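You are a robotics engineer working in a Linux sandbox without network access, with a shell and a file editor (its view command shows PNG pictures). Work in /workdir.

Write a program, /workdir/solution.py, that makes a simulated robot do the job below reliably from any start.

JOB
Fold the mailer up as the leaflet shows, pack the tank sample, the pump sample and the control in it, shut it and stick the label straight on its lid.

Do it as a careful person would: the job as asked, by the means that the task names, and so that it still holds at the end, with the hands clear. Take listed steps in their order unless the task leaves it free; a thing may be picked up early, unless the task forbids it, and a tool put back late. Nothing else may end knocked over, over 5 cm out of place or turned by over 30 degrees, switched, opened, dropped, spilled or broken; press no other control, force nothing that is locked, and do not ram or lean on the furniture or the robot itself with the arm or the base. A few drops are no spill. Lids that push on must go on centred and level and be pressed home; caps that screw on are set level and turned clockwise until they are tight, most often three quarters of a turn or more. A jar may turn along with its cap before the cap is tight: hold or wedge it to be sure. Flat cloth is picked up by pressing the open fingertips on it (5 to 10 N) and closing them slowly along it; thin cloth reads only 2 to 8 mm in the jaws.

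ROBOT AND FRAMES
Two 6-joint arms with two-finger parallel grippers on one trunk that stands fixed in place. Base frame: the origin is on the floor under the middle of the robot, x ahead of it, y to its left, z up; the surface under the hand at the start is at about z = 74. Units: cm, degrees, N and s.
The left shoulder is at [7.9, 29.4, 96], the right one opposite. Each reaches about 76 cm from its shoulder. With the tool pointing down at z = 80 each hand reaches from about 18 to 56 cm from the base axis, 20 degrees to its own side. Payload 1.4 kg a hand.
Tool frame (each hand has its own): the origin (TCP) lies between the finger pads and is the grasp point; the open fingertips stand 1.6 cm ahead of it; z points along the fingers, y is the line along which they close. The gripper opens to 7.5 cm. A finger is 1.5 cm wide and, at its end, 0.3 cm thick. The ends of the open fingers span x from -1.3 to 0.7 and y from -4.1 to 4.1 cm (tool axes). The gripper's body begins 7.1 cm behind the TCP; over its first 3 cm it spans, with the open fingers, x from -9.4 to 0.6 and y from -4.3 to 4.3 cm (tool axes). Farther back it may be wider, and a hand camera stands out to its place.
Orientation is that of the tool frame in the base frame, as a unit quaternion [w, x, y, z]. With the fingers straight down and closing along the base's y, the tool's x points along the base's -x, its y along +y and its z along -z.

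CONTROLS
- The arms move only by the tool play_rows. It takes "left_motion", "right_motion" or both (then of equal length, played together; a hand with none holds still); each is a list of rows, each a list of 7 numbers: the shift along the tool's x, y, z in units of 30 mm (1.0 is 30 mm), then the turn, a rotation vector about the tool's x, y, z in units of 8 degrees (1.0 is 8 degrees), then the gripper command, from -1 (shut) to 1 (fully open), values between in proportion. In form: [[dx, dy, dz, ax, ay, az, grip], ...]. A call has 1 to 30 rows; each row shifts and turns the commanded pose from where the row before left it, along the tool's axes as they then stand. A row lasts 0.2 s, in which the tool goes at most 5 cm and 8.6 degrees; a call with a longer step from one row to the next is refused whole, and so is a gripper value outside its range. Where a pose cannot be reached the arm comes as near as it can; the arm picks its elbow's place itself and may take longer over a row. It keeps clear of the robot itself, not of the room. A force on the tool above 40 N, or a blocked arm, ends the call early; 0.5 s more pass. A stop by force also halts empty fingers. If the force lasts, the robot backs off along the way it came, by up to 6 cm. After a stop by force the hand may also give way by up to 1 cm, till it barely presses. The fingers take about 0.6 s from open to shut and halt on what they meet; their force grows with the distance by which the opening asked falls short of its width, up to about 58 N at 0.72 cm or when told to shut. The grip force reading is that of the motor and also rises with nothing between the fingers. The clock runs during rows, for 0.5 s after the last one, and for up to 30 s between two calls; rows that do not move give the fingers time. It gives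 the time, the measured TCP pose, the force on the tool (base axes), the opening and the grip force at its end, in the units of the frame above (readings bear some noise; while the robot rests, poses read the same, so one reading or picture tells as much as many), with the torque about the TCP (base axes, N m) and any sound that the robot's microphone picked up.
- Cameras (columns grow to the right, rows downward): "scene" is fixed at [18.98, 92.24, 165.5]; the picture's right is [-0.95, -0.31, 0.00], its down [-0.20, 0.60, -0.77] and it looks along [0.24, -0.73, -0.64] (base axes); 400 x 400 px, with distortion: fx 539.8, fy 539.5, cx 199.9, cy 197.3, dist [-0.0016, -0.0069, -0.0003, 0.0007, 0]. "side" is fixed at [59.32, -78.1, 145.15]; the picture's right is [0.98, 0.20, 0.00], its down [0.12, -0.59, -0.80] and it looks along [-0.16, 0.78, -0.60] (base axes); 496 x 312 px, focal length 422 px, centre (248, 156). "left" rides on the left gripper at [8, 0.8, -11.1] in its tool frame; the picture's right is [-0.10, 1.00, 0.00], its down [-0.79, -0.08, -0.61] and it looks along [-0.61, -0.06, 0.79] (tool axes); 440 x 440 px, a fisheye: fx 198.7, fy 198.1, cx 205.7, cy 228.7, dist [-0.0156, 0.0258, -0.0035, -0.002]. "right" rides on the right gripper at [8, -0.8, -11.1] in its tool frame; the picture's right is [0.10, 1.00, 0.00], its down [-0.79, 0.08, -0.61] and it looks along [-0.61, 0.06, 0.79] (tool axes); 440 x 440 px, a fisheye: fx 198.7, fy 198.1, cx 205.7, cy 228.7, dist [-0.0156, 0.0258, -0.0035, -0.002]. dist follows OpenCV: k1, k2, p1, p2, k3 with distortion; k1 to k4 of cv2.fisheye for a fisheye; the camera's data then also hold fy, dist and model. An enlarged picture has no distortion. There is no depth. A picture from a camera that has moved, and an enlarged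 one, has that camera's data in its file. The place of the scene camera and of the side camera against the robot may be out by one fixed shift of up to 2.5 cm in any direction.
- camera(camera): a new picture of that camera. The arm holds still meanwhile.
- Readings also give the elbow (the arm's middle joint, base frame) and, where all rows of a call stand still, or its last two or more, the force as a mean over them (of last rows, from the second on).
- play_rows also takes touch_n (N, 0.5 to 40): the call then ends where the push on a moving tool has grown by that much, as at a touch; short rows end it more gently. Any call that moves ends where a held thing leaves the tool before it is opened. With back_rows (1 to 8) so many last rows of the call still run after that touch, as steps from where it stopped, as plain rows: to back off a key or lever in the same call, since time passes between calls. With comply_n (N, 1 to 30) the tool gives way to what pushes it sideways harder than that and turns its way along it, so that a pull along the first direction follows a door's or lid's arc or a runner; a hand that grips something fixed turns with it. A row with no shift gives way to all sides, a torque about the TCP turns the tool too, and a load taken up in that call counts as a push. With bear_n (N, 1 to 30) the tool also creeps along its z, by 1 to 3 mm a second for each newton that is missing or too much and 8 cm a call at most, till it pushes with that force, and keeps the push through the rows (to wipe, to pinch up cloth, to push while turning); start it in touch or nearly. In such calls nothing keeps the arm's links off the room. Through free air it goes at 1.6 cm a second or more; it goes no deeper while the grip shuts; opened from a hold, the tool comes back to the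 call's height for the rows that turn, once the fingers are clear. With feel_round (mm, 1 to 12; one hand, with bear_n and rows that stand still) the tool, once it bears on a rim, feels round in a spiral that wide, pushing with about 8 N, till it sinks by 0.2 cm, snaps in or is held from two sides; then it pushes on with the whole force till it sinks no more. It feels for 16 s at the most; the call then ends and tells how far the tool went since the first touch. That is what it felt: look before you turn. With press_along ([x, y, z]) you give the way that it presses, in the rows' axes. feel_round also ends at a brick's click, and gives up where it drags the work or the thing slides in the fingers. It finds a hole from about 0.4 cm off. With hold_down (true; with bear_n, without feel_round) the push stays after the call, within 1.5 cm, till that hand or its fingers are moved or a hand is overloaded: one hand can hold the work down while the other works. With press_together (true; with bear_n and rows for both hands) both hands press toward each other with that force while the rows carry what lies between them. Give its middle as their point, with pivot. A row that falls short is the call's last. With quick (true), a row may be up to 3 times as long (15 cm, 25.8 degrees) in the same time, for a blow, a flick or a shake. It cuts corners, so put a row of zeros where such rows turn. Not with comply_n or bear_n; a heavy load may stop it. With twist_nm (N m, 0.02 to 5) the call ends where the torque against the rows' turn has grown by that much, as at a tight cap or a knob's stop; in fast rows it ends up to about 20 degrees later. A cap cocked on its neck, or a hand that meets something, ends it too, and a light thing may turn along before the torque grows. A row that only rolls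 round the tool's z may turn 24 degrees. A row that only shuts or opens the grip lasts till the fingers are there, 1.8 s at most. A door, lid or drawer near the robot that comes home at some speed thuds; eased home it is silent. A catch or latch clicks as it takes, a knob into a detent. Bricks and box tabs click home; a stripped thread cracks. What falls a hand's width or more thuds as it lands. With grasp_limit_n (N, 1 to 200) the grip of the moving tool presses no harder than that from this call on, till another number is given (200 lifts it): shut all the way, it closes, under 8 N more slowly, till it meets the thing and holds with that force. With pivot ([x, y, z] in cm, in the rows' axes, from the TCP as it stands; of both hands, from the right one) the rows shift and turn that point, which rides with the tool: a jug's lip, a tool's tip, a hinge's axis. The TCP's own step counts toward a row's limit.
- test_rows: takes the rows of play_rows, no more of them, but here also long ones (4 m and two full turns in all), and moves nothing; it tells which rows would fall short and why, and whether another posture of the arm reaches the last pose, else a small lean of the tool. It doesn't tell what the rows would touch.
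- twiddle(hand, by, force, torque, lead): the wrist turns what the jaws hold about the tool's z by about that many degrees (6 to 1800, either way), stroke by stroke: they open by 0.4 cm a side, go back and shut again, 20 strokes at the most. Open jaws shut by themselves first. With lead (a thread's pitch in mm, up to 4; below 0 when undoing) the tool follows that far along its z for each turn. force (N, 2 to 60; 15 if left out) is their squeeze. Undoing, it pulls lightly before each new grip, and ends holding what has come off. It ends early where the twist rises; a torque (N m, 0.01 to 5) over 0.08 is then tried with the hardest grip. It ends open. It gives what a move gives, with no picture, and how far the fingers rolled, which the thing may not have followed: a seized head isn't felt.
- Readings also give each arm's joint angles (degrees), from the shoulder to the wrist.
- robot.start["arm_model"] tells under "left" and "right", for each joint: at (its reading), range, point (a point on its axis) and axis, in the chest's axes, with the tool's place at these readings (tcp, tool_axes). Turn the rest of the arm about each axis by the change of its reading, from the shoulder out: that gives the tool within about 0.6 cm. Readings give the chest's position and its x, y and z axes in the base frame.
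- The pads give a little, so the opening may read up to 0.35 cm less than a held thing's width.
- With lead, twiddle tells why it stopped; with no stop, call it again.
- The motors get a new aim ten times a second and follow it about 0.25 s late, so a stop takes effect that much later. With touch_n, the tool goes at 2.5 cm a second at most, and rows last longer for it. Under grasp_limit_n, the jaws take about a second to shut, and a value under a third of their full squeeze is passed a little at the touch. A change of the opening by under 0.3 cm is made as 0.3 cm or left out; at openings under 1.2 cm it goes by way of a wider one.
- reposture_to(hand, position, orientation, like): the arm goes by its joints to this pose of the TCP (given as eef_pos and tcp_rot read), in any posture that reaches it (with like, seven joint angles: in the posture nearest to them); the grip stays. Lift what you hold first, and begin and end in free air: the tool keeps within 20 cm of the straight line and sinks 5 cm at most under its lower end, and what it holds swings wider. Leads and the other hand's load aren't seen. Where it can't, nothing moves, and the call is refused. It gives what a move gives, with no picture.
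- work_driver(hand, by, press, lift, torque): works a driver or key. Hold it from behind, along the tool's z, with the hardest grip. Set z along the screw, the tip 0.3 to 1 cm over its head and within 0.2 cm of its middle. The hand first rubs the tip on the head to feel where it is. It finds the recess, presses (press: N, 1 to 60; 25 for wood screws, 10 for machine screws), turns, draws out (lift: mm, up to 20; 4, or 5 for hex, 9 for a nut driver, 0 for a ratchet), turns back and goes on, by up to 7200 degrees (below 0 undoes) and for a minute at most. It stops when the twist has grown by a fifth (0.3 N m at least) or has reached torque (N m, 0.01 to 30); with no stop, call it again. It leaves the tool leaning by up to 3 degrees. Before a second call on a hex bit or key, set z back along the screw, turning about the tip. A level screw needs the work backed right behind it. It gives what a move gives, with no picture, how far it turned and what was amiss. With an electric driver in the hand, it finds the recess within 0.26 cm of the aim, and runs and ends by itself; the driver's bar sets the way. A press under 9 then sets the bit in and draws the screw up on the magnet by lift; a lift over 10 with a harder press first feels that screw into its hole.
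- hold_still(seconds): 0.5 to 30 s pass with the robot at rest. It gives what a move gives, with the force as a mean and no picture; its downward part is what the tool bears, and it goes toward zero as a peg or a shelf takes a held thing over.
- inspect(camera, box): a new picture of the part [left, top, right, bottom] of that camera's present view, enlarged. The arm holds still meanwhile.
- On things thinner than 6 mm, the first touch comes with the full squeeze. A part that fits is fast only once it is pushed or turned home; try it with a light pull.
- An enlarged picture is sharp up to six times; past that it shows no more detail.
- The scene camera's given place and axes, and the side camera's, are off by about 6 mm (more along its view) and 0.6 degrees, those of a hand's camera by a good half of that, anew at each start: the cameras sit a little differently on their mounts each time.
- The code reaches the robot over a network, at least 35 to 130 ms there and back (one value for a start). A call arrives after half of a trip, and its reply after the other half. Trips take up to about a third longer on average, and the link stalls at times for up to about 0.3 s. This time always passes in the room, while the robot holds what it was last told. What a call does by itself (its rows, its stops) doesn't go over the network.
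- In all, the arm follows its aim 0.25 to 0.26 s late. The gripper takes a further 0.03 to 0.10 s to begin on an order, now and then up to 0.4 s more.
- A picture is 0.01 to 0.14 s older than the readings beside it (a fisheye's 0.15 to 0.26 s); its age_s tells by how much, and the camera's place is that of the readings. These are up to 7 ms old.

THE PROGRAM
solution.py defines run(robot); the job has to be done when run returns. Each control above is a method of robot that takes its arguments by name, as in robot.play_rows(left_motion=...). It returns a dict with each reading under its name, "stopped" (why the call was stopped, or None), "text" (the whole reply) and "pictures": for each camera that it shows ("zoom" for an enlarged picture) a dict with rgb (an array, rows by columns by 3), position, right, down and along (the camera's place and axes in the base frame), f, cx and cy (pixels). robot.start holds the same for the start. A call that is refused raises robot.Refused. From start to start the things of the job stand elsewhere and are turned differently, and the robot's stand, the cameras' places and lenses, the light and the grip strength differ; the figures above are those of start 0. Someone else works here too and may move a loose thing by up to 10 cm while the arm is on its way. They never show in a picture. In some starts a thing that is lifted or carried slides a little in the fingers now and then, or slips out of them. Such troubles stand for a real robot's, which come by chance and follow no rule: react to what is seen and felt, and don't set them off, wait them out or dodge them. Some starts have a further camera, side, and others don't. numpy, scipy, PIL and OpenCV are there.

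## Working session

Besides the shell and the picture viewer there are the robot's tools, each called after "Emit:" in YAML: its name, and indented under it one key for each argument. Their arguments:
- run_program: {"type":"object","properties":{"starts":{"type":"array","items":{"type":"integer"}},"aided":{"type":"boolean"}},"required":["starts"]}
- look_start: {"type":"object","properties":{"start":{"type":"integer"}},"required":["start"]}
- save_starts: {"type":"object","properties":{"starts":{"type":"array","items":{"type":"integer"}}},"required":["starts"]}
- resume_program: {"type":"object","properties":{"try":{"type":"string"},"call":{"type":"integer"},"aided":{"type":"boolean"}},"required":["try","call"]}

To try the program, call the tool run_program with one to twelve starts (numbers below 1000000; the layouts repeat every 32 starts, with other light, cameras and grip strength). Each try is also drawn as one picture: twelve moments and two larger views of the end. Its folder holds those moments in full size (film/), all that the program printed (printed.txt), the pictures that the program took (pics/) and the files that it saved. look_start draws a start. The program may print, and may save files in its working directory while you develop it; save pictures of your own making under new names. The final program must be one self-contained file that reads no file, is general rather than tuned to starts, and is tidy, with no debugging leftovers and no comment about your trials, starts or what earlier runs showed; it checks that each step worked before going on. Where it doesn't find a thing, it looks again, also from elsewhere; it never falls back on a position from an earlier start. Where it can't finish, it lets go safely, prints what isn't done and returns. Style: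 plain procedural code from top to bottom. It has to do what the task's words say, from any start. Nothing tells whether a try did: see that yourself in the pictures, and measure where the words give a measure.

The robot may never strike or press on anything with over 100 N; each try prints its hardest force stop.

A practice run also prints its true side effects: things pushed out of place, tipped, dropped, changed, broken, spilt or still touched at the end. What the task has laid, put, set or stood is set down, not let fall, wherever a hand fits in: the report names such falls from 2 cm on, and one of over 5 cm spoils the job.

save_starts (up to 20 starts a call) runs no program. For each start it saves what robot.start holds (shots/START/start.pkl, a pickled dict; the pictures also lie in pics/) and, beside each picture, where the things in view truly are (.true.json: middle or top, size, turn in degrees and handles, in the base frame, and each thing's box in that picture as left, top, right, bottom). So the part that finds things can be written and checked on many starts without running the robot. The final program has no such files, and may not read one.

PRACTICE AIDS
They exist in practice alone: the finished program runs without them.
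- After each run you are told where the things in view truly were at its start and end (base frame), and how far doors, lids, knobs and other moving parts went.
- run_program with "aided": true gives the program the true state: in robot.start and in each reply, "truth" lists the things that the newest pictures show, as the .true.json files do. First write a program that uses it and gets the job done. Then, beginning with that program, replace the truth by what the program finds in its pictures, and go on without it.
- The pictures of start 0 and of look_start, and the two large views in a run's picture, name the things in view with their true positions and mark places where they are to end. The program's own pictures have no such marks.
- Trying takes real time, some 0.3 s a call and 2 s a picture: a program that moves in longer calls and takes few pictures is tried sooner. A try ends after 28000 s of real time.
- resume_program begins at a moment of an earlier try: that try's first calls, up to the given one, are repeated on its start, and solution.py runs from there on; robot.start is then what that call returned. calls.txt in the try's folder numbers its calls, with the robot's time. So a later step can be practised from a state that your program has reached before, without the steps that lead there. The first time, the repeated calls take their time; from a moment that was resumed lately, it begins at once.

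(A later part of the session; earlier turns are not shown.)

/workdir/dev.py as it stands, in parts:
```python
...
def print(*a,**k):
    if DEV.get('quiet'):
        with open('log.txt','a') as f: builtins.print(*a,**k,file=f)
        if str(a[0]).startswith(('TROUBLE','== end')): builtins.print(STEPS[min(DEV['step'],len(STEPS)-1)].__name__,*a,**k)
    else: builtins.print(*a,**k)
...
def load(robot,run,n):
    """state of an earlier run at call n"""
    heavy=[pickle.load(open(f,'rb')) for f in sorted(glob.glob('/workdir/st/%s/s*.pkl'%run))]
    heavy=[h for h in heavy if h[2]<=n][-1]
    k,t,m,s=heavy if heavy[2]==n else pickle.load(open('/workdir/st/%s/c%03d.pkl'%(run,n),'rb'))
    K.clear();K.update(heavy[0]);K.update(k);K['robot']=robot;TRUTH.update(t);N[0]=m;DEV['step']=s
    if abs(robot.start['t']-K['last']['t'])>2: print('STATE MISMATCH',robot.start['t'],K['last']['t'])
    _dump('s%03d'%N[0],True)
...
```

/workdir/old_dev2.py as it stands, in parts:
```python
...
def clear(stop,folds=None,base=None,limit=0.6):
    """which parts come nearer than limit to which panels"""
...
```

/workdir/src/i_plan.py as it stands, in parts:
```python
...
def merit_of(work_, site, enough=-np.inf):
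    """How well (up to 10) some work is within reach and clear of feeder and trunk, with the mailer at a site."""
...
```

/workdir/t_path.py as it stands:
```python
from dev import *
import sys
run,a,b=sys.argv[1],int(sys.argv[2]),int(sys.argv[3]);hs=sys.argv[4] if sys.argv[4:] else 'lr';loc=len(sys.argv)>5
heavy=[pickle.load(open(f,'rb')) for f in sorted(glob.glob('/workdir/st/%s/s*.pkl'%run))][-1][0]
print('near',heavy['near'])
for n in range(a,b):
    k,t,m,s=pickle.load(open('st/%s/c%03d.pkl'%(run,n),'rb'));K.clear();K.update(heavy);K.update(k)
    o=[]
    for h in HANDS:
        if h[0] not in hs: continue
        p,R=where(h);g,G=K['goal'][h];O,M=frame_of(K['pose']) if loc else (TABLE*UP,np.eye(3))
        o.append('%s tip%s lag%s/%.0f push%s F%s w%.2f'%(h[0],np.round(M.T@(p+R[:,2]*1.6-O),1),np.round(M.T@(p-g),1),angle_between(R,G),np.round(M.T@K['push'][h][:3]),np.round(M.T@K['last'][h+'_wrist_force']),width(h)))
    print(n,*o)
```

```bash
cd /workdir; cat src/d_sight.py | cut -c1-220; cat showv.py
```

```text
# ---------------------------------------------------------------- seeing the folded mailer

def rim(outline, spacing):
    """Points along a panel's outline, each with the way along it and the way outward."""
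    corners, rows = np.array(outline, float), []
    for a, b in zip(corners, np.roll(corners, -1, 0)):
        d, count = unit(b - a), int(np.linalg.norm(b - a) / spacing) + 1
        out = vec(d[1], -d[0]) * np.sign(vec(d[1], -d[0]) @ (a - corners.mean(0)))
        rows += [[(*(a + (b - a) * k / count), 0), (*d, 0), (*out, 0)] for k in range(count)]
    return np.array(rows)


COARSE_RIMS = {name: rim(panel[3], 2.5)[:, 0] for name, panel in PANELS.items()}
FINE_RIMS = {name: rim(panel[3], 0.5) for name, panel in PANELS.items()}


def face_toward(view, origin, axes):
    """The origin of that face of a panel which a camera sees."""
    return origin + axes[:, 2] * CARD / 2 * np.sign((view['p'] - origin) @ axes[:, 2])


def silhouette(view, frames):
    mask = np.zeros(view['rgb'].shape[:2], np.uint8)
    rims = [face_toward(view, origin, axes) + COARSE_RIMS[name] @ axes.T for name, (origin, axes) in frames.items()]
    pixels = np.int32(np.clip(project(view, np.vstack(rims)), -2000, 2000) * 16)
    for part in np.split(pixels, np.cumsum([len(points) for points in rims])[:-1]):
        cv2.fillPoly(mask, [part], 1, shift=4)
    return mask


def unhidden(view, blocks=()):
    """The pixels of a view that neither the arms nor the given blocks cover."""
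    h, w = view['rgb'].shape[:2]
    mask = in_picture(view, np.mgrid[:w, :h].T.reshape(-1, 2)).reshape(h, w).astype(np.uint8)
    for *centre, radius in view['arms']:
        ray = centre - view['p']
        distance = np.linalg.norm(ray)
        if distance > radius + 2 and ray @ view['R'][:, 2] > 0.1 * distance:
            u, v = unit(cross(ray, view['R'][:, 0] + 0.1)), unit(cross(ray, cross(ray, view['R'][:, 0] + 0.1)))
            ring = [centre + (radius + 0.02 + 0.005 * distance) * (u * cos(a) + v * sin(a)) for a in range(0, 360, 36)]
            cv2.fillPoly(mask, [np.int32(np.clip(project(view, ring), -2000, 2000))], 0)
    for origin, axes, low, high in blocks:
        corners = origin + np.array(np.meshgrid(*zip(low - 0.4, high + 0.4))).reshape(3, -1).T @ axes.T
        if ((corners - view['p']) @ view['R'][:, 2]).min() > 0:
            cv2.fillConvexPoly(mask, cv2.convexHull(np.int32(np.clip(project(view, corners), -2000, 2000))), 0)
    return mask


def tint_of(rgb):
    f = cv2.GaussianBlur(rgb.astype(np.float32), (0, 0), 0.7)
    return (f[..., 2] - f[..., 0]) / (f[..., 2] + f[..., 0] + 20)


def prepared(view):
    """A view with what the fit needs. Its score is the area (cm2) of a pixel, counted for blue card and against all else."""
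    free, tint = unhidden(view, standing_things() + [jar_block(place(SEATS[name], SEAT_ROW, 0)) for name in K['packed']]), tint_of(view['rgb'])
    near = (cv2.dilate(silhouette(view, panel_frames(K['pose'], K['folds'])), np.ones((61, 61))) > 0) & (free > 0)
    plain = tint[near & (tint < 0.17)]
    limit = np.clip(np.median(plain) if len(plain) else 0, -0.1, 0.08) * 0.55 + 0.16
    size = np.linalg.norm(place(0, 0, 3) - view['p']) / view['f'][0]
    return dict(view, free=free, blue=blueness(view['rgb']), card=np.clip((tint - limit) / 0.07, -1, 1), size=size,
                score=np.clip((tint - limit) / 0.07, -1, 1) * free * np.float32(size ** 2))


def overlap(views, frames):
    return sum(float(view['score'][silhouette(view, frames) > 0].sum()) for view in views)


def edge_marks(view, frames, reach):
    """Points of the panels on the silhouette's edge, where the picture shows that edge, and at how many it could have."""
    mask, marks = silhouette(view, frames), []
    for name, (origin, axes) in frames.items():
        local = FINE_RIMS[name][:, 0] + FINE_RIMS[name][:, 1] * 0.1 + (face_toward(view, origin, axes) - origin) @ axes
        u, n = picture_normals(view, origin + local @ axes.T, FINE_RIMS[name][:, 1] @ axes.T, FINE_RIMS[name][:, 2] @ axes.T)
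        edge = in_picture(view, u) & (sample(mask, u + 1.8 * n) + sample(mask, u + 4 * n) == 0) & (sample(mask, u - 3 * n) > 0)
        if edge.any():
            found, fall, _ = find_steps(view['blue'], u[edge], n[edge], reach)
            good = (fall > 6) & (sample(view['card'], found - 2.5 * n[edge]) > 0.3) & (sample(view['card'], found + 3 * n[edge]) < 0)
            free = sample(view['free'], found + 2 * n[edge]) * sample(view['free'], found - n[edge]) > 0
            marks.append((view, name, local[edge][good & free], found[good & free], n[edge][good & free], free.sum()))
    return marks


def fit_mailer(views, doubts, shift_doubt, others=()):
    """Fit the mailer's pose and the angles of some creases (name: doubt in degrees) to views.

    Other states of its creases are taken up if they fit clearly better.
    Returns whether the views show the blue and the edges that are then to be expected."""
    views, names = [prepared(view) for view in views], list(doubts)
    K['folds'].update(max([{}, *others], key=lambda other: overlap(views, panel_frames(K['pose'], {**K['folds'], **other})) - 4 * bool(other)))
    guess = np.r_[K['pose'], [K['folds'].get(name, 0.0) for name in names]]
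    spread = np.r_[shift_doubt, shift_doubt, 4 * shift_doubt, [doubts[name] for name in names]]

    def frames_at(x):
        return panel_frames(x[:3], {**K['folds'], **dict(zip(names, x[3:]))})

    def worth(x):
        return overlap(views, frames_at(x)) - 0.6 * (((x - guess) / spread) ** 2).sum()

    def misfit(x, marks):
        frames = frames_at(x)
        return np.concatenate([((project(view, frames[name][0] + local @ frames[name][1].T) - found) * n).sum(1) * view['size'] / 0.3
                               for view, name, local, found, n, _ in marks] + [[]])

    x = guess.copy()
    for trials in (np.linspace(-2.5, 2.5, 11), np.linspace(-1, 1, 7), np.linspace(-0.3, 0.3, 5)):
        for step in np.diag(spread):
            x = max((x + k * step for k in trials), key=worth)
    for reach in (0.7, 0.45, 0.3):
        marks = [mark for view in views for mark in edge_marks(view, frames_at(x), float(np.clip(round(reach / view['size']), 2, 9)))]
        x, misfits = robust_fit(lambda x: misfit(x, marks), x, guess, spread, 0.6)
    K['pose'] = x[:3]
    K['folds'].update(zip(names, x[3:]))
    masks = [silhouette(view, frames_at(x)) > 0 for view in views]
    shown = sum((view['score'][mask] > 0).sum() for view, mask in zip(views, masks))
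    blue = shown / max(1, sum(view['free'][mask].sum() for view, mask in zip(views, masks)))
    edges = (np.abs(misfits) < 1).sum() / max(40, sum(mark[-1] for mark in marks))
    K['quality'] = blue, edges, sum(mark[-1] for mark in marks)
    return blue > 0.75 and edges > 0.55


def flap_angle(view, name, angles):
    """The angle at which a flap's free edges fit a view best. They show even in front of other card."""
    _, hinge, outward, _ = PANELS[name]
    edge = FINE_RIMS[name][(FINE_RIMS[name][:, 0, :2] - hinge) @ outward > 1]
    colour, free = np.log(cv2.GaussianBlur(view['rgb'].astype(np.float32), (0, 0), 0.7) + 12), unhidden(view)
    slope = np.stack([cv2.Sobel(colour, -1, 1, 0), cv2.Sobel(colour, -1, 0, 1)], 3) / 8

    def evidence(angle):
        origin, axes = panel_frame(name, {name: angle})
        u, n = picture_normals(view, origin + edge[:, 0] @ axes.T, edge[:, 1] @ axes.T, edge[:, 2] @ axes.T)
        steps = np.linspace(-0.35, 0.35, 7) / pixel_size(view, origin + axes @ edge[0, 0])
        near = np.clip(np.round(u[:, None] + steps[:, None] * n[:, None]).astype(int), 0, np.array(free.shape[::-1]) - 1)
        across, along = (np.abs(np.einsum('nkcd,nd->nkc', slope[near[..., 1], near[..., 0]], d)).sum(2) for d in (n, n[:, ::-1] * (1, -1)))
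        return np.mean(np.minimum((across - along).max(1), 0.2) * (sample(free, u) > 0))

    return max(angles, key=evidence)


def peek(hand):
    """Take a free hand to where its camera has the mailer in view."""
    side = SIDE[hand]
    R = tool((0.25, -0.35 * side, -1), (-1, 0.8 * side, 0))
    travel(hand, (within_reach(hand, place(0, 0, 18) + vec(-5, 15 * side, 0), R), R, OPEN), rest=1)


def refit(*free_hands, others=(), **doubts):
    """Look where the mailer is now, and at the creases named (with _ for a space). It may have been moved a good way.

    A free hand goes to look if the cameras show too little of it."""
    doubts = {name.replace('_', ' '): doubt for name, doubt in doubts.items()}
    pose, folds, points = K['pose'], dict(K['folds']), mailer_balls()[:, :3]
    if free_hands and sum(showing(points).values()) < 0.7:
        peek(free_hands[0])
    views = views_of(points)
    for shift_doubt, loose in ((0.8, ()), (0.8, ('front', 'back', 'lid')), (4.0, ()), (6.0, ('front', 'back', 'lid'))):
        K['pose'], K['folds'] = pose, dict(folds)
        if shift_doubt > 5:
            for hand in free_hands[:1]:
                peek(hand)
            views = fixed_views() + [look(hand) for hand in HANDS if hand in showing(points)]
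            if folds.get('back', 0) < 20:
                K['pose'] = search_blank(views, np.arange(0, 360, 4))[0]
        if views and (others or shift_doubt > 1):
            fit_mailer(views, {}, shift_doubt)
        if views and fit_mailer(views, {**doubts, **{name: max(8, doubts.get(name, 0)) for name in loose}}, 0.8, others):
            return
    K['pose'], K['folds'] = pose, folds
    raise Trouble('the mailer does not look as it should')
# showv.py cols size files...: views with the believed mailer drawn, cropped round it
from dev import *
import sys
out=[];cols,size=int(sys.argv[1]),int(sys.argv[2])
for f in sys.argv[3:]:
    d=pickle.load(open(f if '/' in f else glob.glob('views/%s*.pkl'%f)[0],'rb'));v=d['view'];K.update(pose=d['pose'],folds=d['folds'])
    u=project(v,mailer_balls()[:,:3]);h,w=v['rgb'].shape[:2]
    if os.environ.get('AT'):
        a=[float(x) for x in os.environ['AT'].split(',')];u=project(v,place(*a[:3])+np.vstack([np.eye(3),-np.eye(3)])*a[3])
    lo=np.clip(u.min(0)-8,0,[w,h]);hi=np.clip(u.max(0)+8,0,[w,h]);c=(lo+hi)/2;r=max((hi-lo).max()/2,20);s=size/2/r
    im=cv2.warpAffine(v['rgb'][:,:,::-1],np.array([[s,0,size/2-s*c[0]],[0,s,size/2-s*c[1]]]),(size,size),flags=cv2.INTER_CUBIC)
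    im=np.uint8(255*(im/255.)**0.65)
    if not os.environ.get('RAW'):
        for n,(o,A) in panel_frames(K['pose'],K['folds']).items():
            cv2.polylines(im,[np.int32(((project(v,o+COARSE_RIMS[n]@A.T)-c)*s+size/2).clip(-3000,3000))],True,(0,255,255),1,cv2.LINE_AA)
    cv2.putText(im,f[-16:],(3,12),0,0.4,(255,255,255));out.append(im)
while len(out)%cols: out.append(out[0]*0)
cv2.imwrite('v/a.png',np.vstack([np.hstack(out[i:i+cols]) for i in range(0,len(out),cols)]))
```

```bash
cd /workdir; ls views | grep -E '123_176_3[5-7]|123_187_(39|40)|123_165_2[2-9]' | tr '\n' ' '; python3 t_path.py 123_187 388 400 l loc | cut -c1-200
```

```text
123_165_224_scene.pkl 123_165_225_side.pkl 123_165_226_right.pkl 123_165_237_scene.pkl 123_165_238_side.pkl 123_165_239_left.pkl 123_165_254_scene.pkl 123_165_255_side.pkl 123_165_256_left.pkl 123_165_257_left.pkl 123_165_261_scene.pkl 123_165_262_side.pkl 123_165_263_left.pkl 123_165_270_scene.pkl 123_165_271_side.pkl 123_165_272_left.pkl 123_165_291_scene.pkl 123_165_292_side.pkl 123_165_293_left.pkl 123_165_294_right.pkl 123_165_295_scene.pkl 123_165_296_side.pkl 123_165_297_left.pkl 123_165_298_right.pkl 123_176_357_scene.pkl 123_176_358_side.pkl 123_176_359_left.pkl 123_176_360_right.pkl 123_176_362_scene.pkl 123_176_363_side.pkl 123_176_364_left.pkl 123_176_365_right.pkl 123_176_370_scene.pkl 123_176_371_side.pkl 123_176_372_right.pkl 123_176_374_scene.pkl 123_176_375_side.pkl 123_176_376_left.pkl 123_176_377_right.pkl 123_187_397_left.pkl 123_187_398_scene.pkl 123_187_399_side.pkl 123_187_401_scene.pkl 123_187_402_side.pkl 123_187_403_left.pkl 123_187_404_right.pkl 123_187_406_left.pkl 123_187_407_scene.pkl 123_187_408_side.pkl near 21.75
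388 l tip[-15.9 -0.4 3.5] lag[-0.2 -0.2 0]/0 push[0 0 0] F[0 0 0] w3.58
389 l tip[-15.9 -0.4 3.5] lag[-0.2 -0.2 0]/0 push[0 0 0] F[0 0 0] w3.58
390 l tip[-3.5 -0.8 8.7] lag[-0.2 -0.2 0]/0 push[0 0 0] F[-2 -3 -1] w3.58
391 l tip[-2.4 0.6 5.2] lag[0 0 0]/0 push[0 0 0] F[-5 -6 10] w3.56
392 l tip[-2.3 0.6 5.3] lag[0.1 0 0.2]/0 push[0 0 0] F[-1 -2 0] w3.56
393 l tip[-2.3 0.7 5.2] lag[1 1.1 2.5]/4 push[0 0 0] F[-4 -3 11] w3.56
394 l tip[-2.2 0.7 5.1] lag[1.1 1.2 3.2]/4 push[0 0 -2] F[-4 -3 15] w3.56
395 l tip[-3 -0.3 2.5] lag[0.4 0.2 0.7]/1 push[0 0 0] F[-1 -1 1] w4.36
396 l tip[-5.3 -1.1 10.9] lag[-0.1 -0.1 -0.4]/0 push[0 0 0] F[1 0 -1] w4.36
397 l tip[-5.3 -1.1 10.9] lag[-0.1 -0.1 -0.4]/0 push[0 0 0] F[1 0 -1] w4.36
398 l tip[-5.3 -1.1 10.9] lag[-0.1 -0.1 -0.4]/0 push[0 0 0] F[1 0 -1] w4.36
399 l tip[-5.3 -1.1 10.9] lag[-0.1 -0.1 -0.4]/0 push[0 0 0] F[1 0 -1] w4.36
```

```bash
cd /workdir; python3 showv.py 4 380 123_176_357 123_176_358 123_176_359 123_176_360 123_165_239 123_165_256 123_165_272 123_165_271 && cp v/a.png v/b.png; RAW=1 AT=0,0,3,9 python3 showv.py 4 380 123_187_397 123_187_398 123_187_399 123_187_406
```

```text
(no output)
```

View /workdir/v/b.png

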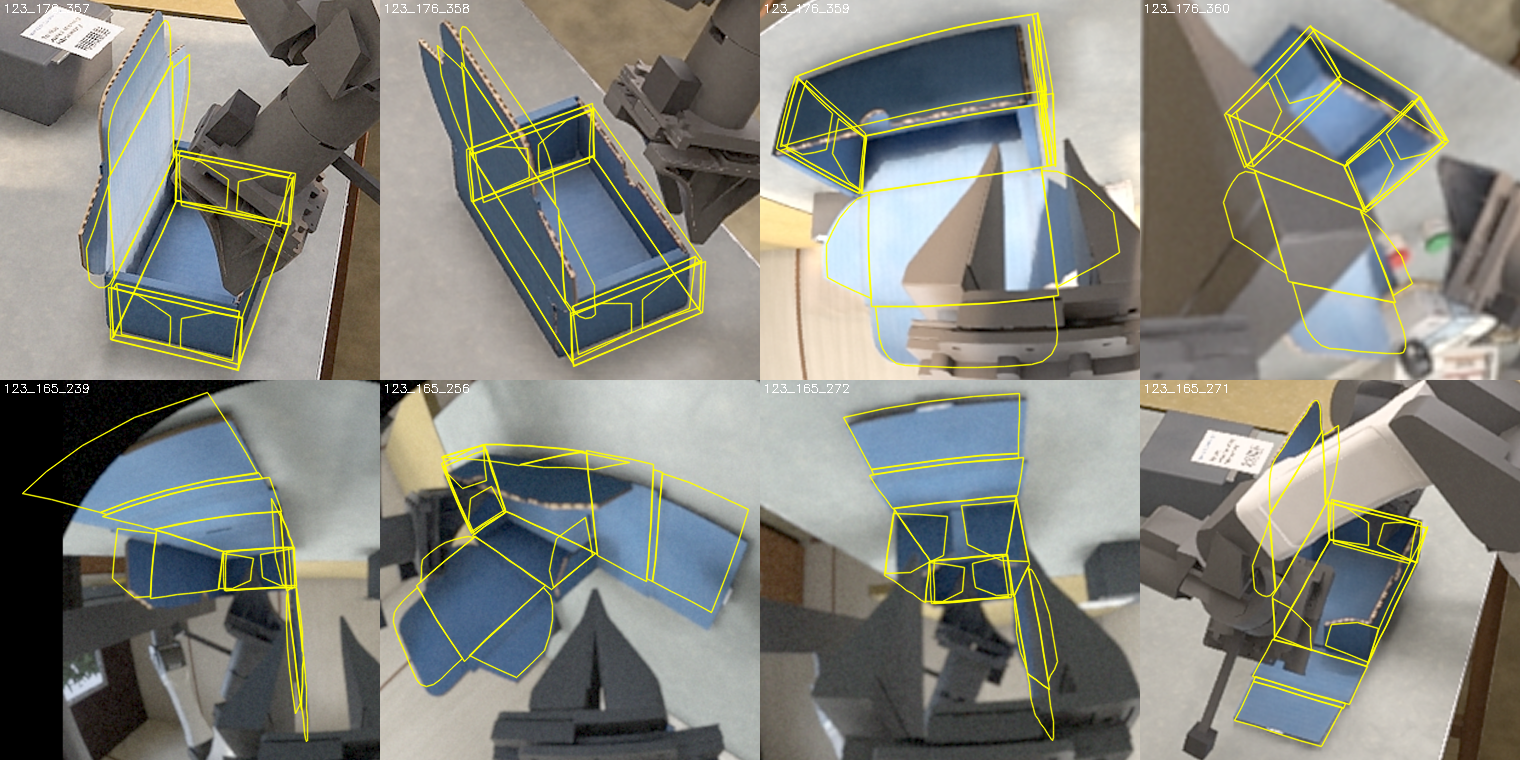

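View /workdir/v/a.png

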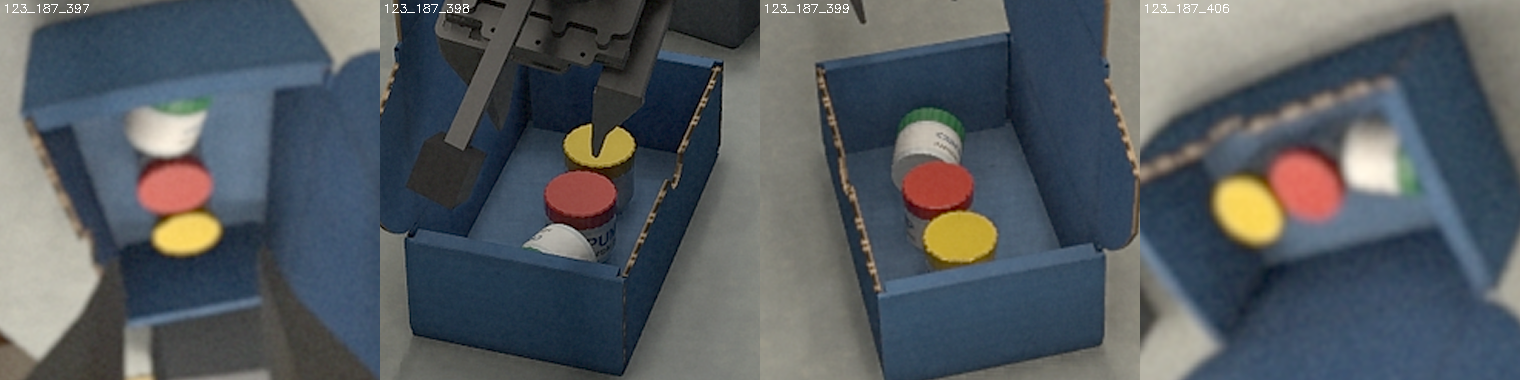

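```bash
cd /workdir; cat src/f_lid.py | cut -c1-200; cat > t_w.py <<'E'
from dev import *
import sys
run,n=sys.argv[1],int(sys.argv[2])
heavy=[pickle.load(open(f,'rb')) for f in sorted(glob.glob('/workdir/st/%s/s*.pkl'%run))][-1][0]
k,t,m,s=pickle.load(open('st/%s/c%03d.pkl'%(run,n),'rb'));K.clear();K.update(heavy);K.update(k)
print(np.degrees(K['arm']['left']['range']).T)
for h in HANDS:
  for x in (39,41,43):
    for y in (-4,2,8,14):
        print(h[0],x,y,[int(merit_of(K['prying'][h],vec(x,y,yaw))) for yaw in range(-120,-39,10)])
E
python3 t_w.py 123_171 100
```

```text
# ---------------------------------------------------------------- shutting

# How far the lid is tilted and its tuck flap folded while the hands change; a flap that is folded farther traps the wing.
LID_TILT, RIDGE = 30, 108


def lid_grips(hand, opening):
    """Stops that bring the fingers in from the side, over the flat tuck flap and down onto the lid."""
    origin, axes = panel_frame('lid')
    R = axes @ tool((-ACROSS[hand] * sin(30), -cos(30), 0), (ACROSS[hand], 0, 0))
    return [tip_at(origin + axes @ vec(x * ACROSS[hand], y, 0), R, opening) for x, y in ((15, 22), (11, 22), (4, 21.6), (-0.5, 19.2))]


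def hold_lid(hand):
    stops = lid_grips(hand, 4.5)
    travel(hand, *stops[:2], speed=3)
    follow(hand, stops[2:], speed=1.5, rest=1)
    settle(hand)
    follow(hand, [stops[-1], backed(stops[-1], 0, 0)], rest=3)
    need(width(hand) > 0.08, f'the {hand} hand missed the lid')
    shift(hand, 0, push=-7 * UP)


def leave_lid(hand):
    shift(hand, 0, push=0)
    follow(hand, lid_grips(hand, 4.5)[::-1], speed=2)


def wing_stop(hand, fold):
    name, R = hand + ' wing', side_tool(hand, 60, np.interp(fold, (30, 140), (0, 32)))
    return tip_at(touching(name, ACROSS[hand] * 11.3, 16.9, R, {name: fold}), R)


def crease_wing(hand):
    """Sweep the lid's wing round with the shut fingers, so far that it will stand square by itself."""
    start = K['folds'].get(hand + ' wing', 0) - 25
    travel(hand, backed(wing_stop(hand, start), 6), wing_stop(hand, start), speed=3)
    sweep(hand, hand + ' wing', lambda fold: wing_stop(hand, fold), start, 155, 7, DWELL)
    ease_off(hand, [wing_stop(hand, fold) for fold in (140, 120, 100, 85, 68)])
    follow(hand, [backed(wing_stop(hand, 68), 7)], rest=1)


def astride(name, x, y, R, folds, spare=0.0):
    """The stop at which the front fingertip lies on a flap of the lid, and the rear one behind the lid with room to spare."""
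    origin, axes = panel_frame('lid', folds)
    front = 1 if R[:, 1] @ axes[:, 2] > 0 else -1
    tip = touching(name, x, y, R, folds, (front,))
    opening = (axes[:, 2] @ (tip - origin) + CARD / 2) / (axes[:, 2] @ R[:, 1] * front)
    return tip_at(tip, R, max(SHUT, opening + spare), front)


def wing_pinch(hand, fold, lid=None):
    name, side, lid = hand + ' wing', ACROSS[hand], K['folds'].get('lid', 0) if lid is None else lid
    R = panel_frame('lid', {'lid': lid})[1] @ tool((-side * cos(22), -sin(22), np.interp(fold, (0, 60, 145, 174), (0.12, 0, 0, 0.08))), (0, -1, 0))
    return astride(name, side * np.interp(fold, (60, 120), (11.2, 10.4)), np.interp(fold, (60, 120), (15.0, 14.3)), R, {name: fold, 'lid': lid},
                   np.interp(fold, (0, 60, 110, 145), (0, 1.8, 1.8, 0)))


def take_wing(hand):
    """Sweep a wing round with the front finger and pinch it onto the lid, which gives this hand a hold of the lid."""
    other, start = OTHER[hand], K['folds'].get(hand + ' wing', 0) - 25
    travel(hand, backed(wing_pinch(hand, start), 7), wing_pinch(hand, start), speed=3)
    sweep(hand, hand + ' wing', lambda fold: wing_pinch(hand, fold), start, 112, 7)
    play({hand: [wing_pinch(hand, fold) for fold in (128, 145, 160)], other: [(*K['goal'][other], None)] * 3}, speed=0.5,
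         push={hand: way(-2 * ACROSS[hand], 0, 0), other: -5 * UP}, rest=1)
    follow(hand, [backed(wing_pinch(hand, 174), 0, 0)], push=0, speed=0.5, rest=3)
    need(width(hand) > 0.35, f'the {hand} hand missed the wing')
    shift(hand, 0, push=-5 * UP)
    K['folds'][hand + ' wing'] = 174


def tuck_grip(hand, fold, opening, out=0.0):
    origin, axes = panel_frame('tuck', {'tuck': fold})
    R = axes @ tool((-ACROSS[hand] * sin(30), -cos(30), 0), (ACROSS[hand], 0, 0))
    return tip_at(origin + axes @ vec(0, 22.3 + out, 0), R, opening)


def break_tuck(hand):
    """Take the tuck flap alone and bend it forward, which softens its crease."""
    shift(hand, 0, push=0)
    set_jaws(hand, 2)
    follow(hand, [tuck_grip(hand, 0, 2), tuck_grip(hand, 0, 0)], rest=2)
    follow(hand, [tuck_grip(hand, fold, 0) for fold in (15, 30, 45, 60)], turning=5, rest=12)
    follow(hand, [tuck_grip(hand, 45, 0), tuck_grip(hand, 33, 0), tuck_grip(hand, 33, 3), tuck_grip(hand, 33, 3), tuck_grip(hand, 33, 3, 6)], speed=2)
    K['folds']['tuck'] = 30


def tilt_lid(hand):
    follow(hand, [backed(wing_pinch(hand, 174, lid), 0, 0) for lid in (10, 20, LID_TILT)], push=-5 * UP, turning=4, rest=1)
    K['folds']['lid'] = LID_TILT - 4


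def ridge_stop(hand, lid, tuck, spare=0.0):
    return astride('tuck', 0, 24.7, upright_tool(hand, 28, lid - LID_TILT), {'lid': lid, 'tuck': tuck}, spare)


def take_ridge(hand):
    """With the lid tilted by the other hand, sweep the tuck flap over with the front finger and stay astride of it."""
    def stop(tuck):
        return ridge_stop(hand, K['folds']['lid'] + 3, tuck, np.interp(tuck, (-20, 20, 85, RIDGE), (0, 2.5, 2, 0)))

    start = K['folds']['tuck'] - 25
    p, R, wide = stop(start)
    travel(hand, (p + 6 * UP, R, wide), (p, R, wide), speed=3)
    sweep(hand, 'tuck', stop, start, RIDGE, 9)
    K['folds'].update(lid=K['folds']['lid'] + 2, tuck=RIDGE - 3)


def free_wing(hand):
    play({each: [(*K['goal'][each], None)] for each in HANDS}, push={hand: -3 * UP, OTHER[hand]: -4 * UP}, rest=1)
    follow(hand, [wing_pinch(hand, fold) for fold in (160, 145, 128, 112, 96, 80)], push=0, speed=0.6)
    follow(hand, [backed(wing_pinch(hand, 80), 8)], rest=1)
    K['folds'][hand + ' wing'] = 92


def behind_stops(hand):
    R = side_tool(hand, 52, -5)
    return [tip_at(place(x * ACROSS[hand], y, z), R) for x, y, z in ((12, 9, 7), (2, 7.6, 1.5), (1, 6.4, 0.7), (1, 6.0, 0.2))]


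def stand_behind(hand):
    """Set the shut fingers on the table behind the mailer, as a stop for it."""
    stops = behind_stops(hand)
    travel(hand, *stops[:2], speed=3)
    follow(hand, stops[2:3], speed=0.8)
    settle(hand)
    follow(hand, stops[3:], speed=0.4)
    shift(hand, 0, push=-16 * UP)


def tuck_in(hand, tuck=130):
    """Bring the lid down with the tuck flap held in, let the flap go behind the front wall and press the lid home."""
    other, pose = OTHER[hand], K['pose']
    shift(hand, 0, push=-2.5 * UP)
    for lid in [each for each in (31, 38, 45, 52, 59, 65) if each > K['folds']['lid'] - 7] + [70]:
        back = way(0, np.interp(lid, (30, 55), (0, 2.5)), 0)
        K['pose'] = beside(pose, 0, max(0, -lag(other)[:3] @ way(0, 1, 0)))
        play({hand: [ridge_stop(hand, lid, tuck)], other: [(*K['goal'][other], None)]}, speed=0.6, turning=4,
             push={hand: back - 2.5 * UP, other: -1.5 * back - 14 * UP})
    p, R, wide = ridge_stop(hand, 70, tuck)
    rear = 1 if R[:, 1] @ way(0, 1, 0) > 0 else -1
    origin, axes = panel_frame('lid', {'lid': 70})
    along = (p + R @ vec(0, rear * wide / 2, 1.6) - origin) @ axes[:, 1]

    def press(lid, forward, opening):
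        R = upright_tool(hand, 28, forward)
        return tip_at(touching('lid', 0, along, R, {'lid': lid}, (rear,)), R, opening, rear)

    play({hand: [press(71, 36, wide + 0.6), press(73, 25, wide + 1.4), press(76, 12, 6.5)], other: [(*K['goal'][other], None)] * 3},
         speed=0.4, turning=3, rest=1, push={hand: -4 * UP, other: -12 * UP})
    follow(hand, [press(lid, 12, 6.5) for lid in (83, 90)], speed=0.6, push=-10 * UP, rest=DWELL)
    shift(hand, 0, push=0)
    shift(hand, 3 * UP, speed=0.6)
    shift(hand, way(0, -3, 10))
    shift(other, way(0, 0.5, 0.5), push=0)
    shift(other, way(2 * ACROSS[other], 2.5, 1))
    shift(other, way(10 * ACROSS[other], 0, 10), rest=1)
    K['folds'].update({'lid': 90, 'tuck': 90, 'left wing': 90, 'right wing': 90})
[[-148 -88 2 -88 2 -118]
 [173 118 175 88 178 118]]
l 39 -4 [-23, -20, -16, -10, -3, 6, 10, 10, 0]
l 39 2 [-7, -5, -1, 2, 8, 10, 10, 10, 9]
l 39 8 [4, 5, 6, 9, 10, 10, 10, 10, 10]
l 39 14 [10, 10, 10, 10, 10, 10, 10, 10, 10]
l 41 -4 [-29, -27, -22, -17, -10, -2, 9, 10, -2]
l 41 2 [-13, -11, -8, -3, 2, 9, 10, 10, 8]
l 41 8 [0, 0, 2, 5, 9, 10, 10, 10, 10]
l 41 14 [7, 7, 8, 9, 10, 10, 10, 10, 10]
l 43 -4 [-35, -33, -30, -24, -18, -10, -2, 9, -5]
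l 43 2 [-20, -18, -15, -11, -5, 2, 10, 10, 6]
l 43 8 [-6, -6, -4, 0, 3, 9, 10, 10, 10]
l 43 14 [3, 2, 3, 5, 8, 10, 10, 10, 10]
r 39 -4 [1, 1, 1, 0, -3, -7, -8, -8, -6]
r 39 2 [4, 4, -3, -10, -16, -20, -23, -23, -22]
r 39 8 [-1, -10, -18, -25, -32, -36, -40, -41, -40]
r 39 14 [-21, -29, -37, -44, -50, -55, -59, -61, -61]
r 41 -4 [1, 1, 0, -6, -10, -13, -14, -14, -12]
r 41 2 [3, -3, -11, -18, -23, -27, -29, -29, -28]
r 41 8 [-9, -17, -25, -32, -38, -43, -46, -47, -46]
r 41 14 [-29, -37, -44, -51, -57, -62, -65, -66, -66]
r 43 -4 [1, 0, -7, -13, -17, -20, -21, -20, -18]
r 43 2 [-2, -10, -18, -25, -30, -33, -35, -35, -33]
r 43 8 [-17, -25, -33, -40, -45, -49, -52, -52, -51]
r 43 14 [-37, -45, -52, -59, -64, -69, -71, -72, -72]
```

```bash
cd /workdir; wc -l src/*.py; cat solution.py; cat dev.py
```

```text
   363 src/a_core.py
   289 src/b_cam.py
   137 src/c_survey.py
    71 src/d_mailer.py
   111 src/d_room.py
   171 src/d_sight.py
   141 src/d_things.py
   416 src/e_fold.py
   160 src/f_lid.py
   153 src/g_jars.py
   121 src/h_label.py
   170 src/i_plan.py
   233 src/z_run.py
  2536 total
import sys; sys.path.insert(0,'/workdir')
from dev import *
def run(robot):
    DEV['quiet']=True
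    steps(robot,tries=4)
# development helpers: loads the src files into this namespace
import glob,pickle,time,json,os,traceback
for _f in sorted(glob.glob('/workdir/src/*.py')): exec(compile(open(_f).read(),_f,'exec'))
np.set_printoptions(precision=2,suppress=True,linewidth=180,formatter={'float':lambda x:'%g'%round(x+0.0,2)})
TRUTH={};N=[0];RUN=os.path.basename(os.getcwd()).replace('start','');DEV={'step':0,'keep':True}
HEAVY=('cameras','bare','rooms','sights','arm','prying')
def _dump(name,heavy):
    os.makedirs('/workdir/st/'+RUN,exist_ok=True)
    pickle.dump(({k:v for k,v in K.items() if k!='robot' and (heavy or k not in HEAVY)},TRUTH,N[0],DEV['step']),open('/workdir/st/%s/%s.pkl'%(RUN,name),'wb'))
import builtins
def print(*a,**k):
    if DEV.get('quiet'):
        with open('log.txt','a') as f: builtins.print(*a,**k,file=f)
        if str(a[0]).startswith(('TROUBLE','== end')): builtins.print(STEPS[min(DEV['step'],len(STEPS)-1)].__name__,*a,**k)
    else: builtins.print(*a,**k)
_call=call
def call(name,**a):
    if RUN[:3].isdigit(): _dump('c%03d'%N[0],False)
    r=_call(name,**a);N[0]+=1
    for t in r.get('truth',[]) or []: TRUTH[t['name']]=dict(t,n=N[0])
    if 'text' in r and name not in('camera','inspect'):
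        ex=[l for l in r['text'].split('\n') if not (l.split(':')[0] in ('t','chest position','chest axes') or l.startswith(('left_','right_')) or 'joints allow' in l or l.startswith('stops so far'))]
        F={h:np.linalg.norm(r[h+'_wrist_force']) for h in HANDS if h+'_wrist_force' in r}
        if F and max(F.values())>30: ex.append('F %s'%np.round(list(F.values())))
        if ex: print('   !',N[0],' | '.join(ex)[:200])
    return r
def load(robot,run,n):
    """state of an earlier run at call n"""
    heavy=[pickle.load(open(f,'rb')) for f in sorted(glob.glob('/workdir/st/%s/s*.pkl'%run))]
    heavy=[h for h in heavy if h[2]<=n][-1]
    k,t,m,s=heavy if heavy[2]==n else pickle.load(open('/workdir/st/%s/c%03d.pkl'%(run,n),'rb'))
    K.clear();K.update(heavy[0]);K.update(k);K['robot']=robot;TRUTH.update(t);N[0]=m;DEV['step']=s
    if abs(robot.start['t']-K['last']['t'])>2: print('STATE MISMATCH',robot.start['t'],K['last']['t'])
    _dump('s%03d'%N[0],True)
def truth_pose():
    t=TRUTH['mailer'];return vec(*t['centre'][:2],t['yaw'])
TN={'front':'front wall','back':'back wall','lid':'lid','tuck':'tuck flap'}
for _s in ('left','right'):
    TN.update({_s+' front ear':_s+' front ear',_s+' back ear':_s+' back ear',_s+' outer':_s+' outer wall',_s+' top':_s+' wall top',_s+' inner':_s+' inner wall',_s+' wing':_s+' lid wing'})
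def short(n): return n.replace('right ','R').replace('left ','L').replace(' ear','E').replace('front','fr').replace('back','bk').replace(' ','')
def angles(doubts=()):
    if 'mailer' not in TRUTH: print('   #%d'%N[0],K['pose'],*['%s=%.0f'%(short(k),K['folds'][k]) for k in doubts]);return
    t=TRUTH['mailer'];last=max(x['n'] for x in TRUTH.values());d=K['pose']-truth_pose()-K.get('toff',0);d[2]=wrap(d[2])
    out=[]
    for k,v in TN.items():
        x=TRUTH.get('mailer '+v)
        if x is None: continue
        mine=K['folds'].get(k,0)
        if k in doubts or abs(x['now']-DEV.setdefault('shown',{}).get(k,0))>2.5:
            DEV.setdefault('shown',{})[k]=x['now']
            out.append('%s%s=%.0f%s'%('' if x['n']>=last-2 else '~',short(k),x['now'],'(%.0f)'%mine if k in doubts else ''))
    q=K.pop('quality',(1,1,0))
    print('   #%d'%N[0],np.round(truth_pose(),1),'err',np.round(d,1),'q%d/%d'%(100*q[0],100*q[1]) if q[1]<0.75 else '','tilt %s'%t['tilt'] if t['tilt']>1.5 else '',*out)
_fb=fell_behind
def fell_behind(h):
    (a,A,_),(b,B,_)=K['command'][h],reading(h);r=_fb(h)
    if r: print('   #%d behind'%N[0],h,b-a,'%.1f'%angle_between(A,B))
    return r
_refit=refit
def refit(*h,others=(),**d):
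    try: return _refit(*h,others=others,**d)
    finally: angles([k.replace('_',' ') for k in d]+[k for o in others for k in o])
def loadpic(f):
    f=f.replace('.png','').replace('.json',''); c=json.load(open(f+'.json'))
    c['rgb']=cv2.imread(f+'.png')[:,:,::-1].copy(); return c
def tip(h,f=0):
    p,R=where(h);o,M=frame_of(K['pose']);return M.T@(p+R@vec(0,f*width(h)/2,1.6)-o)
def sh(t,h,f=0):
    p,R=where(h);g,G=K['goal'][h];o,M=frame_of(K['pose'])
    print('#%d %s %s tip=%s lag=%s/%.1f F=%s w=%.2f/%.0fN'%(N[0],t,h[0],tip(h,f),M.T@(p-g),angle_between(R,G),np.round(M.T@K['last'][h+'_wrist_force']),width(h),K['last'][h+'_gripper_force']))
def st(t='',size=44,c='scene',at=None):
    look(c,place(0,2,6) if at is None else at,size);angles()
    print('   ',t,*['%s lag=%s/%.1f w=%.2f push=%s'%(h[0],np.round(-lag(h)[:3],1),np.degrees(np.linalg.norm(lag(h)[3:])),width(h),np.round(K['push'][h],1)) for h in HANDS if np.abs(K['push'][h]).max()>0 or np.linalg.norm(lag(h)[:3])>0.4 or width(h)<7])
def tjar(name): return vec(*TRUTH[name]['centre'][:2])+K['toff'][:2] if name in TRUTH and 'toff' in K else None
_find_jar=find_jar
def find_jar(v,name,*a):
    s=_find_jar(v,name,*a);t=tjar(name)
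    print('   #%d'%N[0],name,s,'' if t is None or s is None else 'err %s'%(s-t));return s
_find_label=find_label
def find_label(v,*a):
    s=_find_label(v,*a);t=TRUTH.get('label')
    print('   #%d'%N[0],'label',s,'' if t is None or s is None else 'err %s'%(s-vec(*t['centre'][:2],t['yaw'])-K['toff']));return s
_look=look
def look(c,at=None,size=46.0):
    v=_look(c,at,size)
    if K.get('pose') is not None and DEV['keep'] and RUN[:3].isdigit():
        pickle.dump(dict(view=v,truth=dict(TRUTH),n=N[0],toff=K.get('toff'),pose=K['pose'],folds=dict(K['folds']),jars=dict(K['jars']),label=K['label'],tools={h:(*where(h),width(h)) for h in HANDS}),open('/workdir/views/%s_%03d_%s.pkl'%(RUN,N[0],c),'wb'))
    return v
def attempt(action,*a):
    try: action(*a);return True
    except Trouble as e:
        print('TROUBLE',N[0],action.__name__,str(e)[:110]);back_off();return False
def steps(robot,upto=99,tries=1,resume=None):
    """run the steps from the start or from a saved state"""
    if resume is None:
        begin(robot)
        for t in robot.start.get('truth',[]) or []: TRUTH[t['name']]=dict(t,n=0)
    elif resume:
        load(robot,*resume)
        if 'front' not in K.get('sites',{'front':0}) or DEV.get('replan'): plan_sites();print(K['sites'])
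    t0=time.time()
    for k in range(DEV['step'],min(upto,len(STEPS))):
        DEV['step']=k;_dump('s%03d'%N[0],True);step=STEPS[k]
        print('== %d %s call %d t=%.0f wall=%.0f'%(k,step.__name__,N[0],K['last']['t'],time.time()-t0))
        for count in range(tries):
            K['again']=count>0 or DEV.pop('again',False)
            if attempt(step): break
        else:
            st('fail',30);return False
        if k==0 and 'mailer' in TRUTH:
            K['toff']=K['pose']-truth_pose();K['toff'][2]=wrap(K['toff'][2]);print('   toff',K['toff'],'misfits',np.round([s['misfit'] for s in K['sights']],1),list(K['cameras']))
        if k==1: print('  ',*['%s%s'%(a[0],b) for a,b in K['sites'].items()])
    DEV['step']=min(upto,len(STEPS));_dump('s%03d'%N[0],True)
    if upto>=len(STEPS): park(*HANDS)
    print('== end call %d t=%.0f wall=%.0f'%(N[0],K['last']['t'],time.time()-t0));return True
def PROBE(t):
    (o,A),folds,_=t
    for c in K['fixed']: _look(c,o,50)
    m=TRUTH.get('mailer');e=TRUTH.get('mailer left back ear')
    if m: print('   probe base',vec(*m['centre'])+(*K['toff'][:2],0)-o,'tilt',m['tilt'],'(%.0f)'%np.degrees(np.arccos(A[2,2])),'ear',vec(*e['centre'])+(*K['toff'][:2],0)-(o+A@vec(-10.8,8.1,0.15)),N[0]-e['n'],'fr',TRUTH['mailer front wall']['now'],'(%.0f)'%folds['front'])
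```

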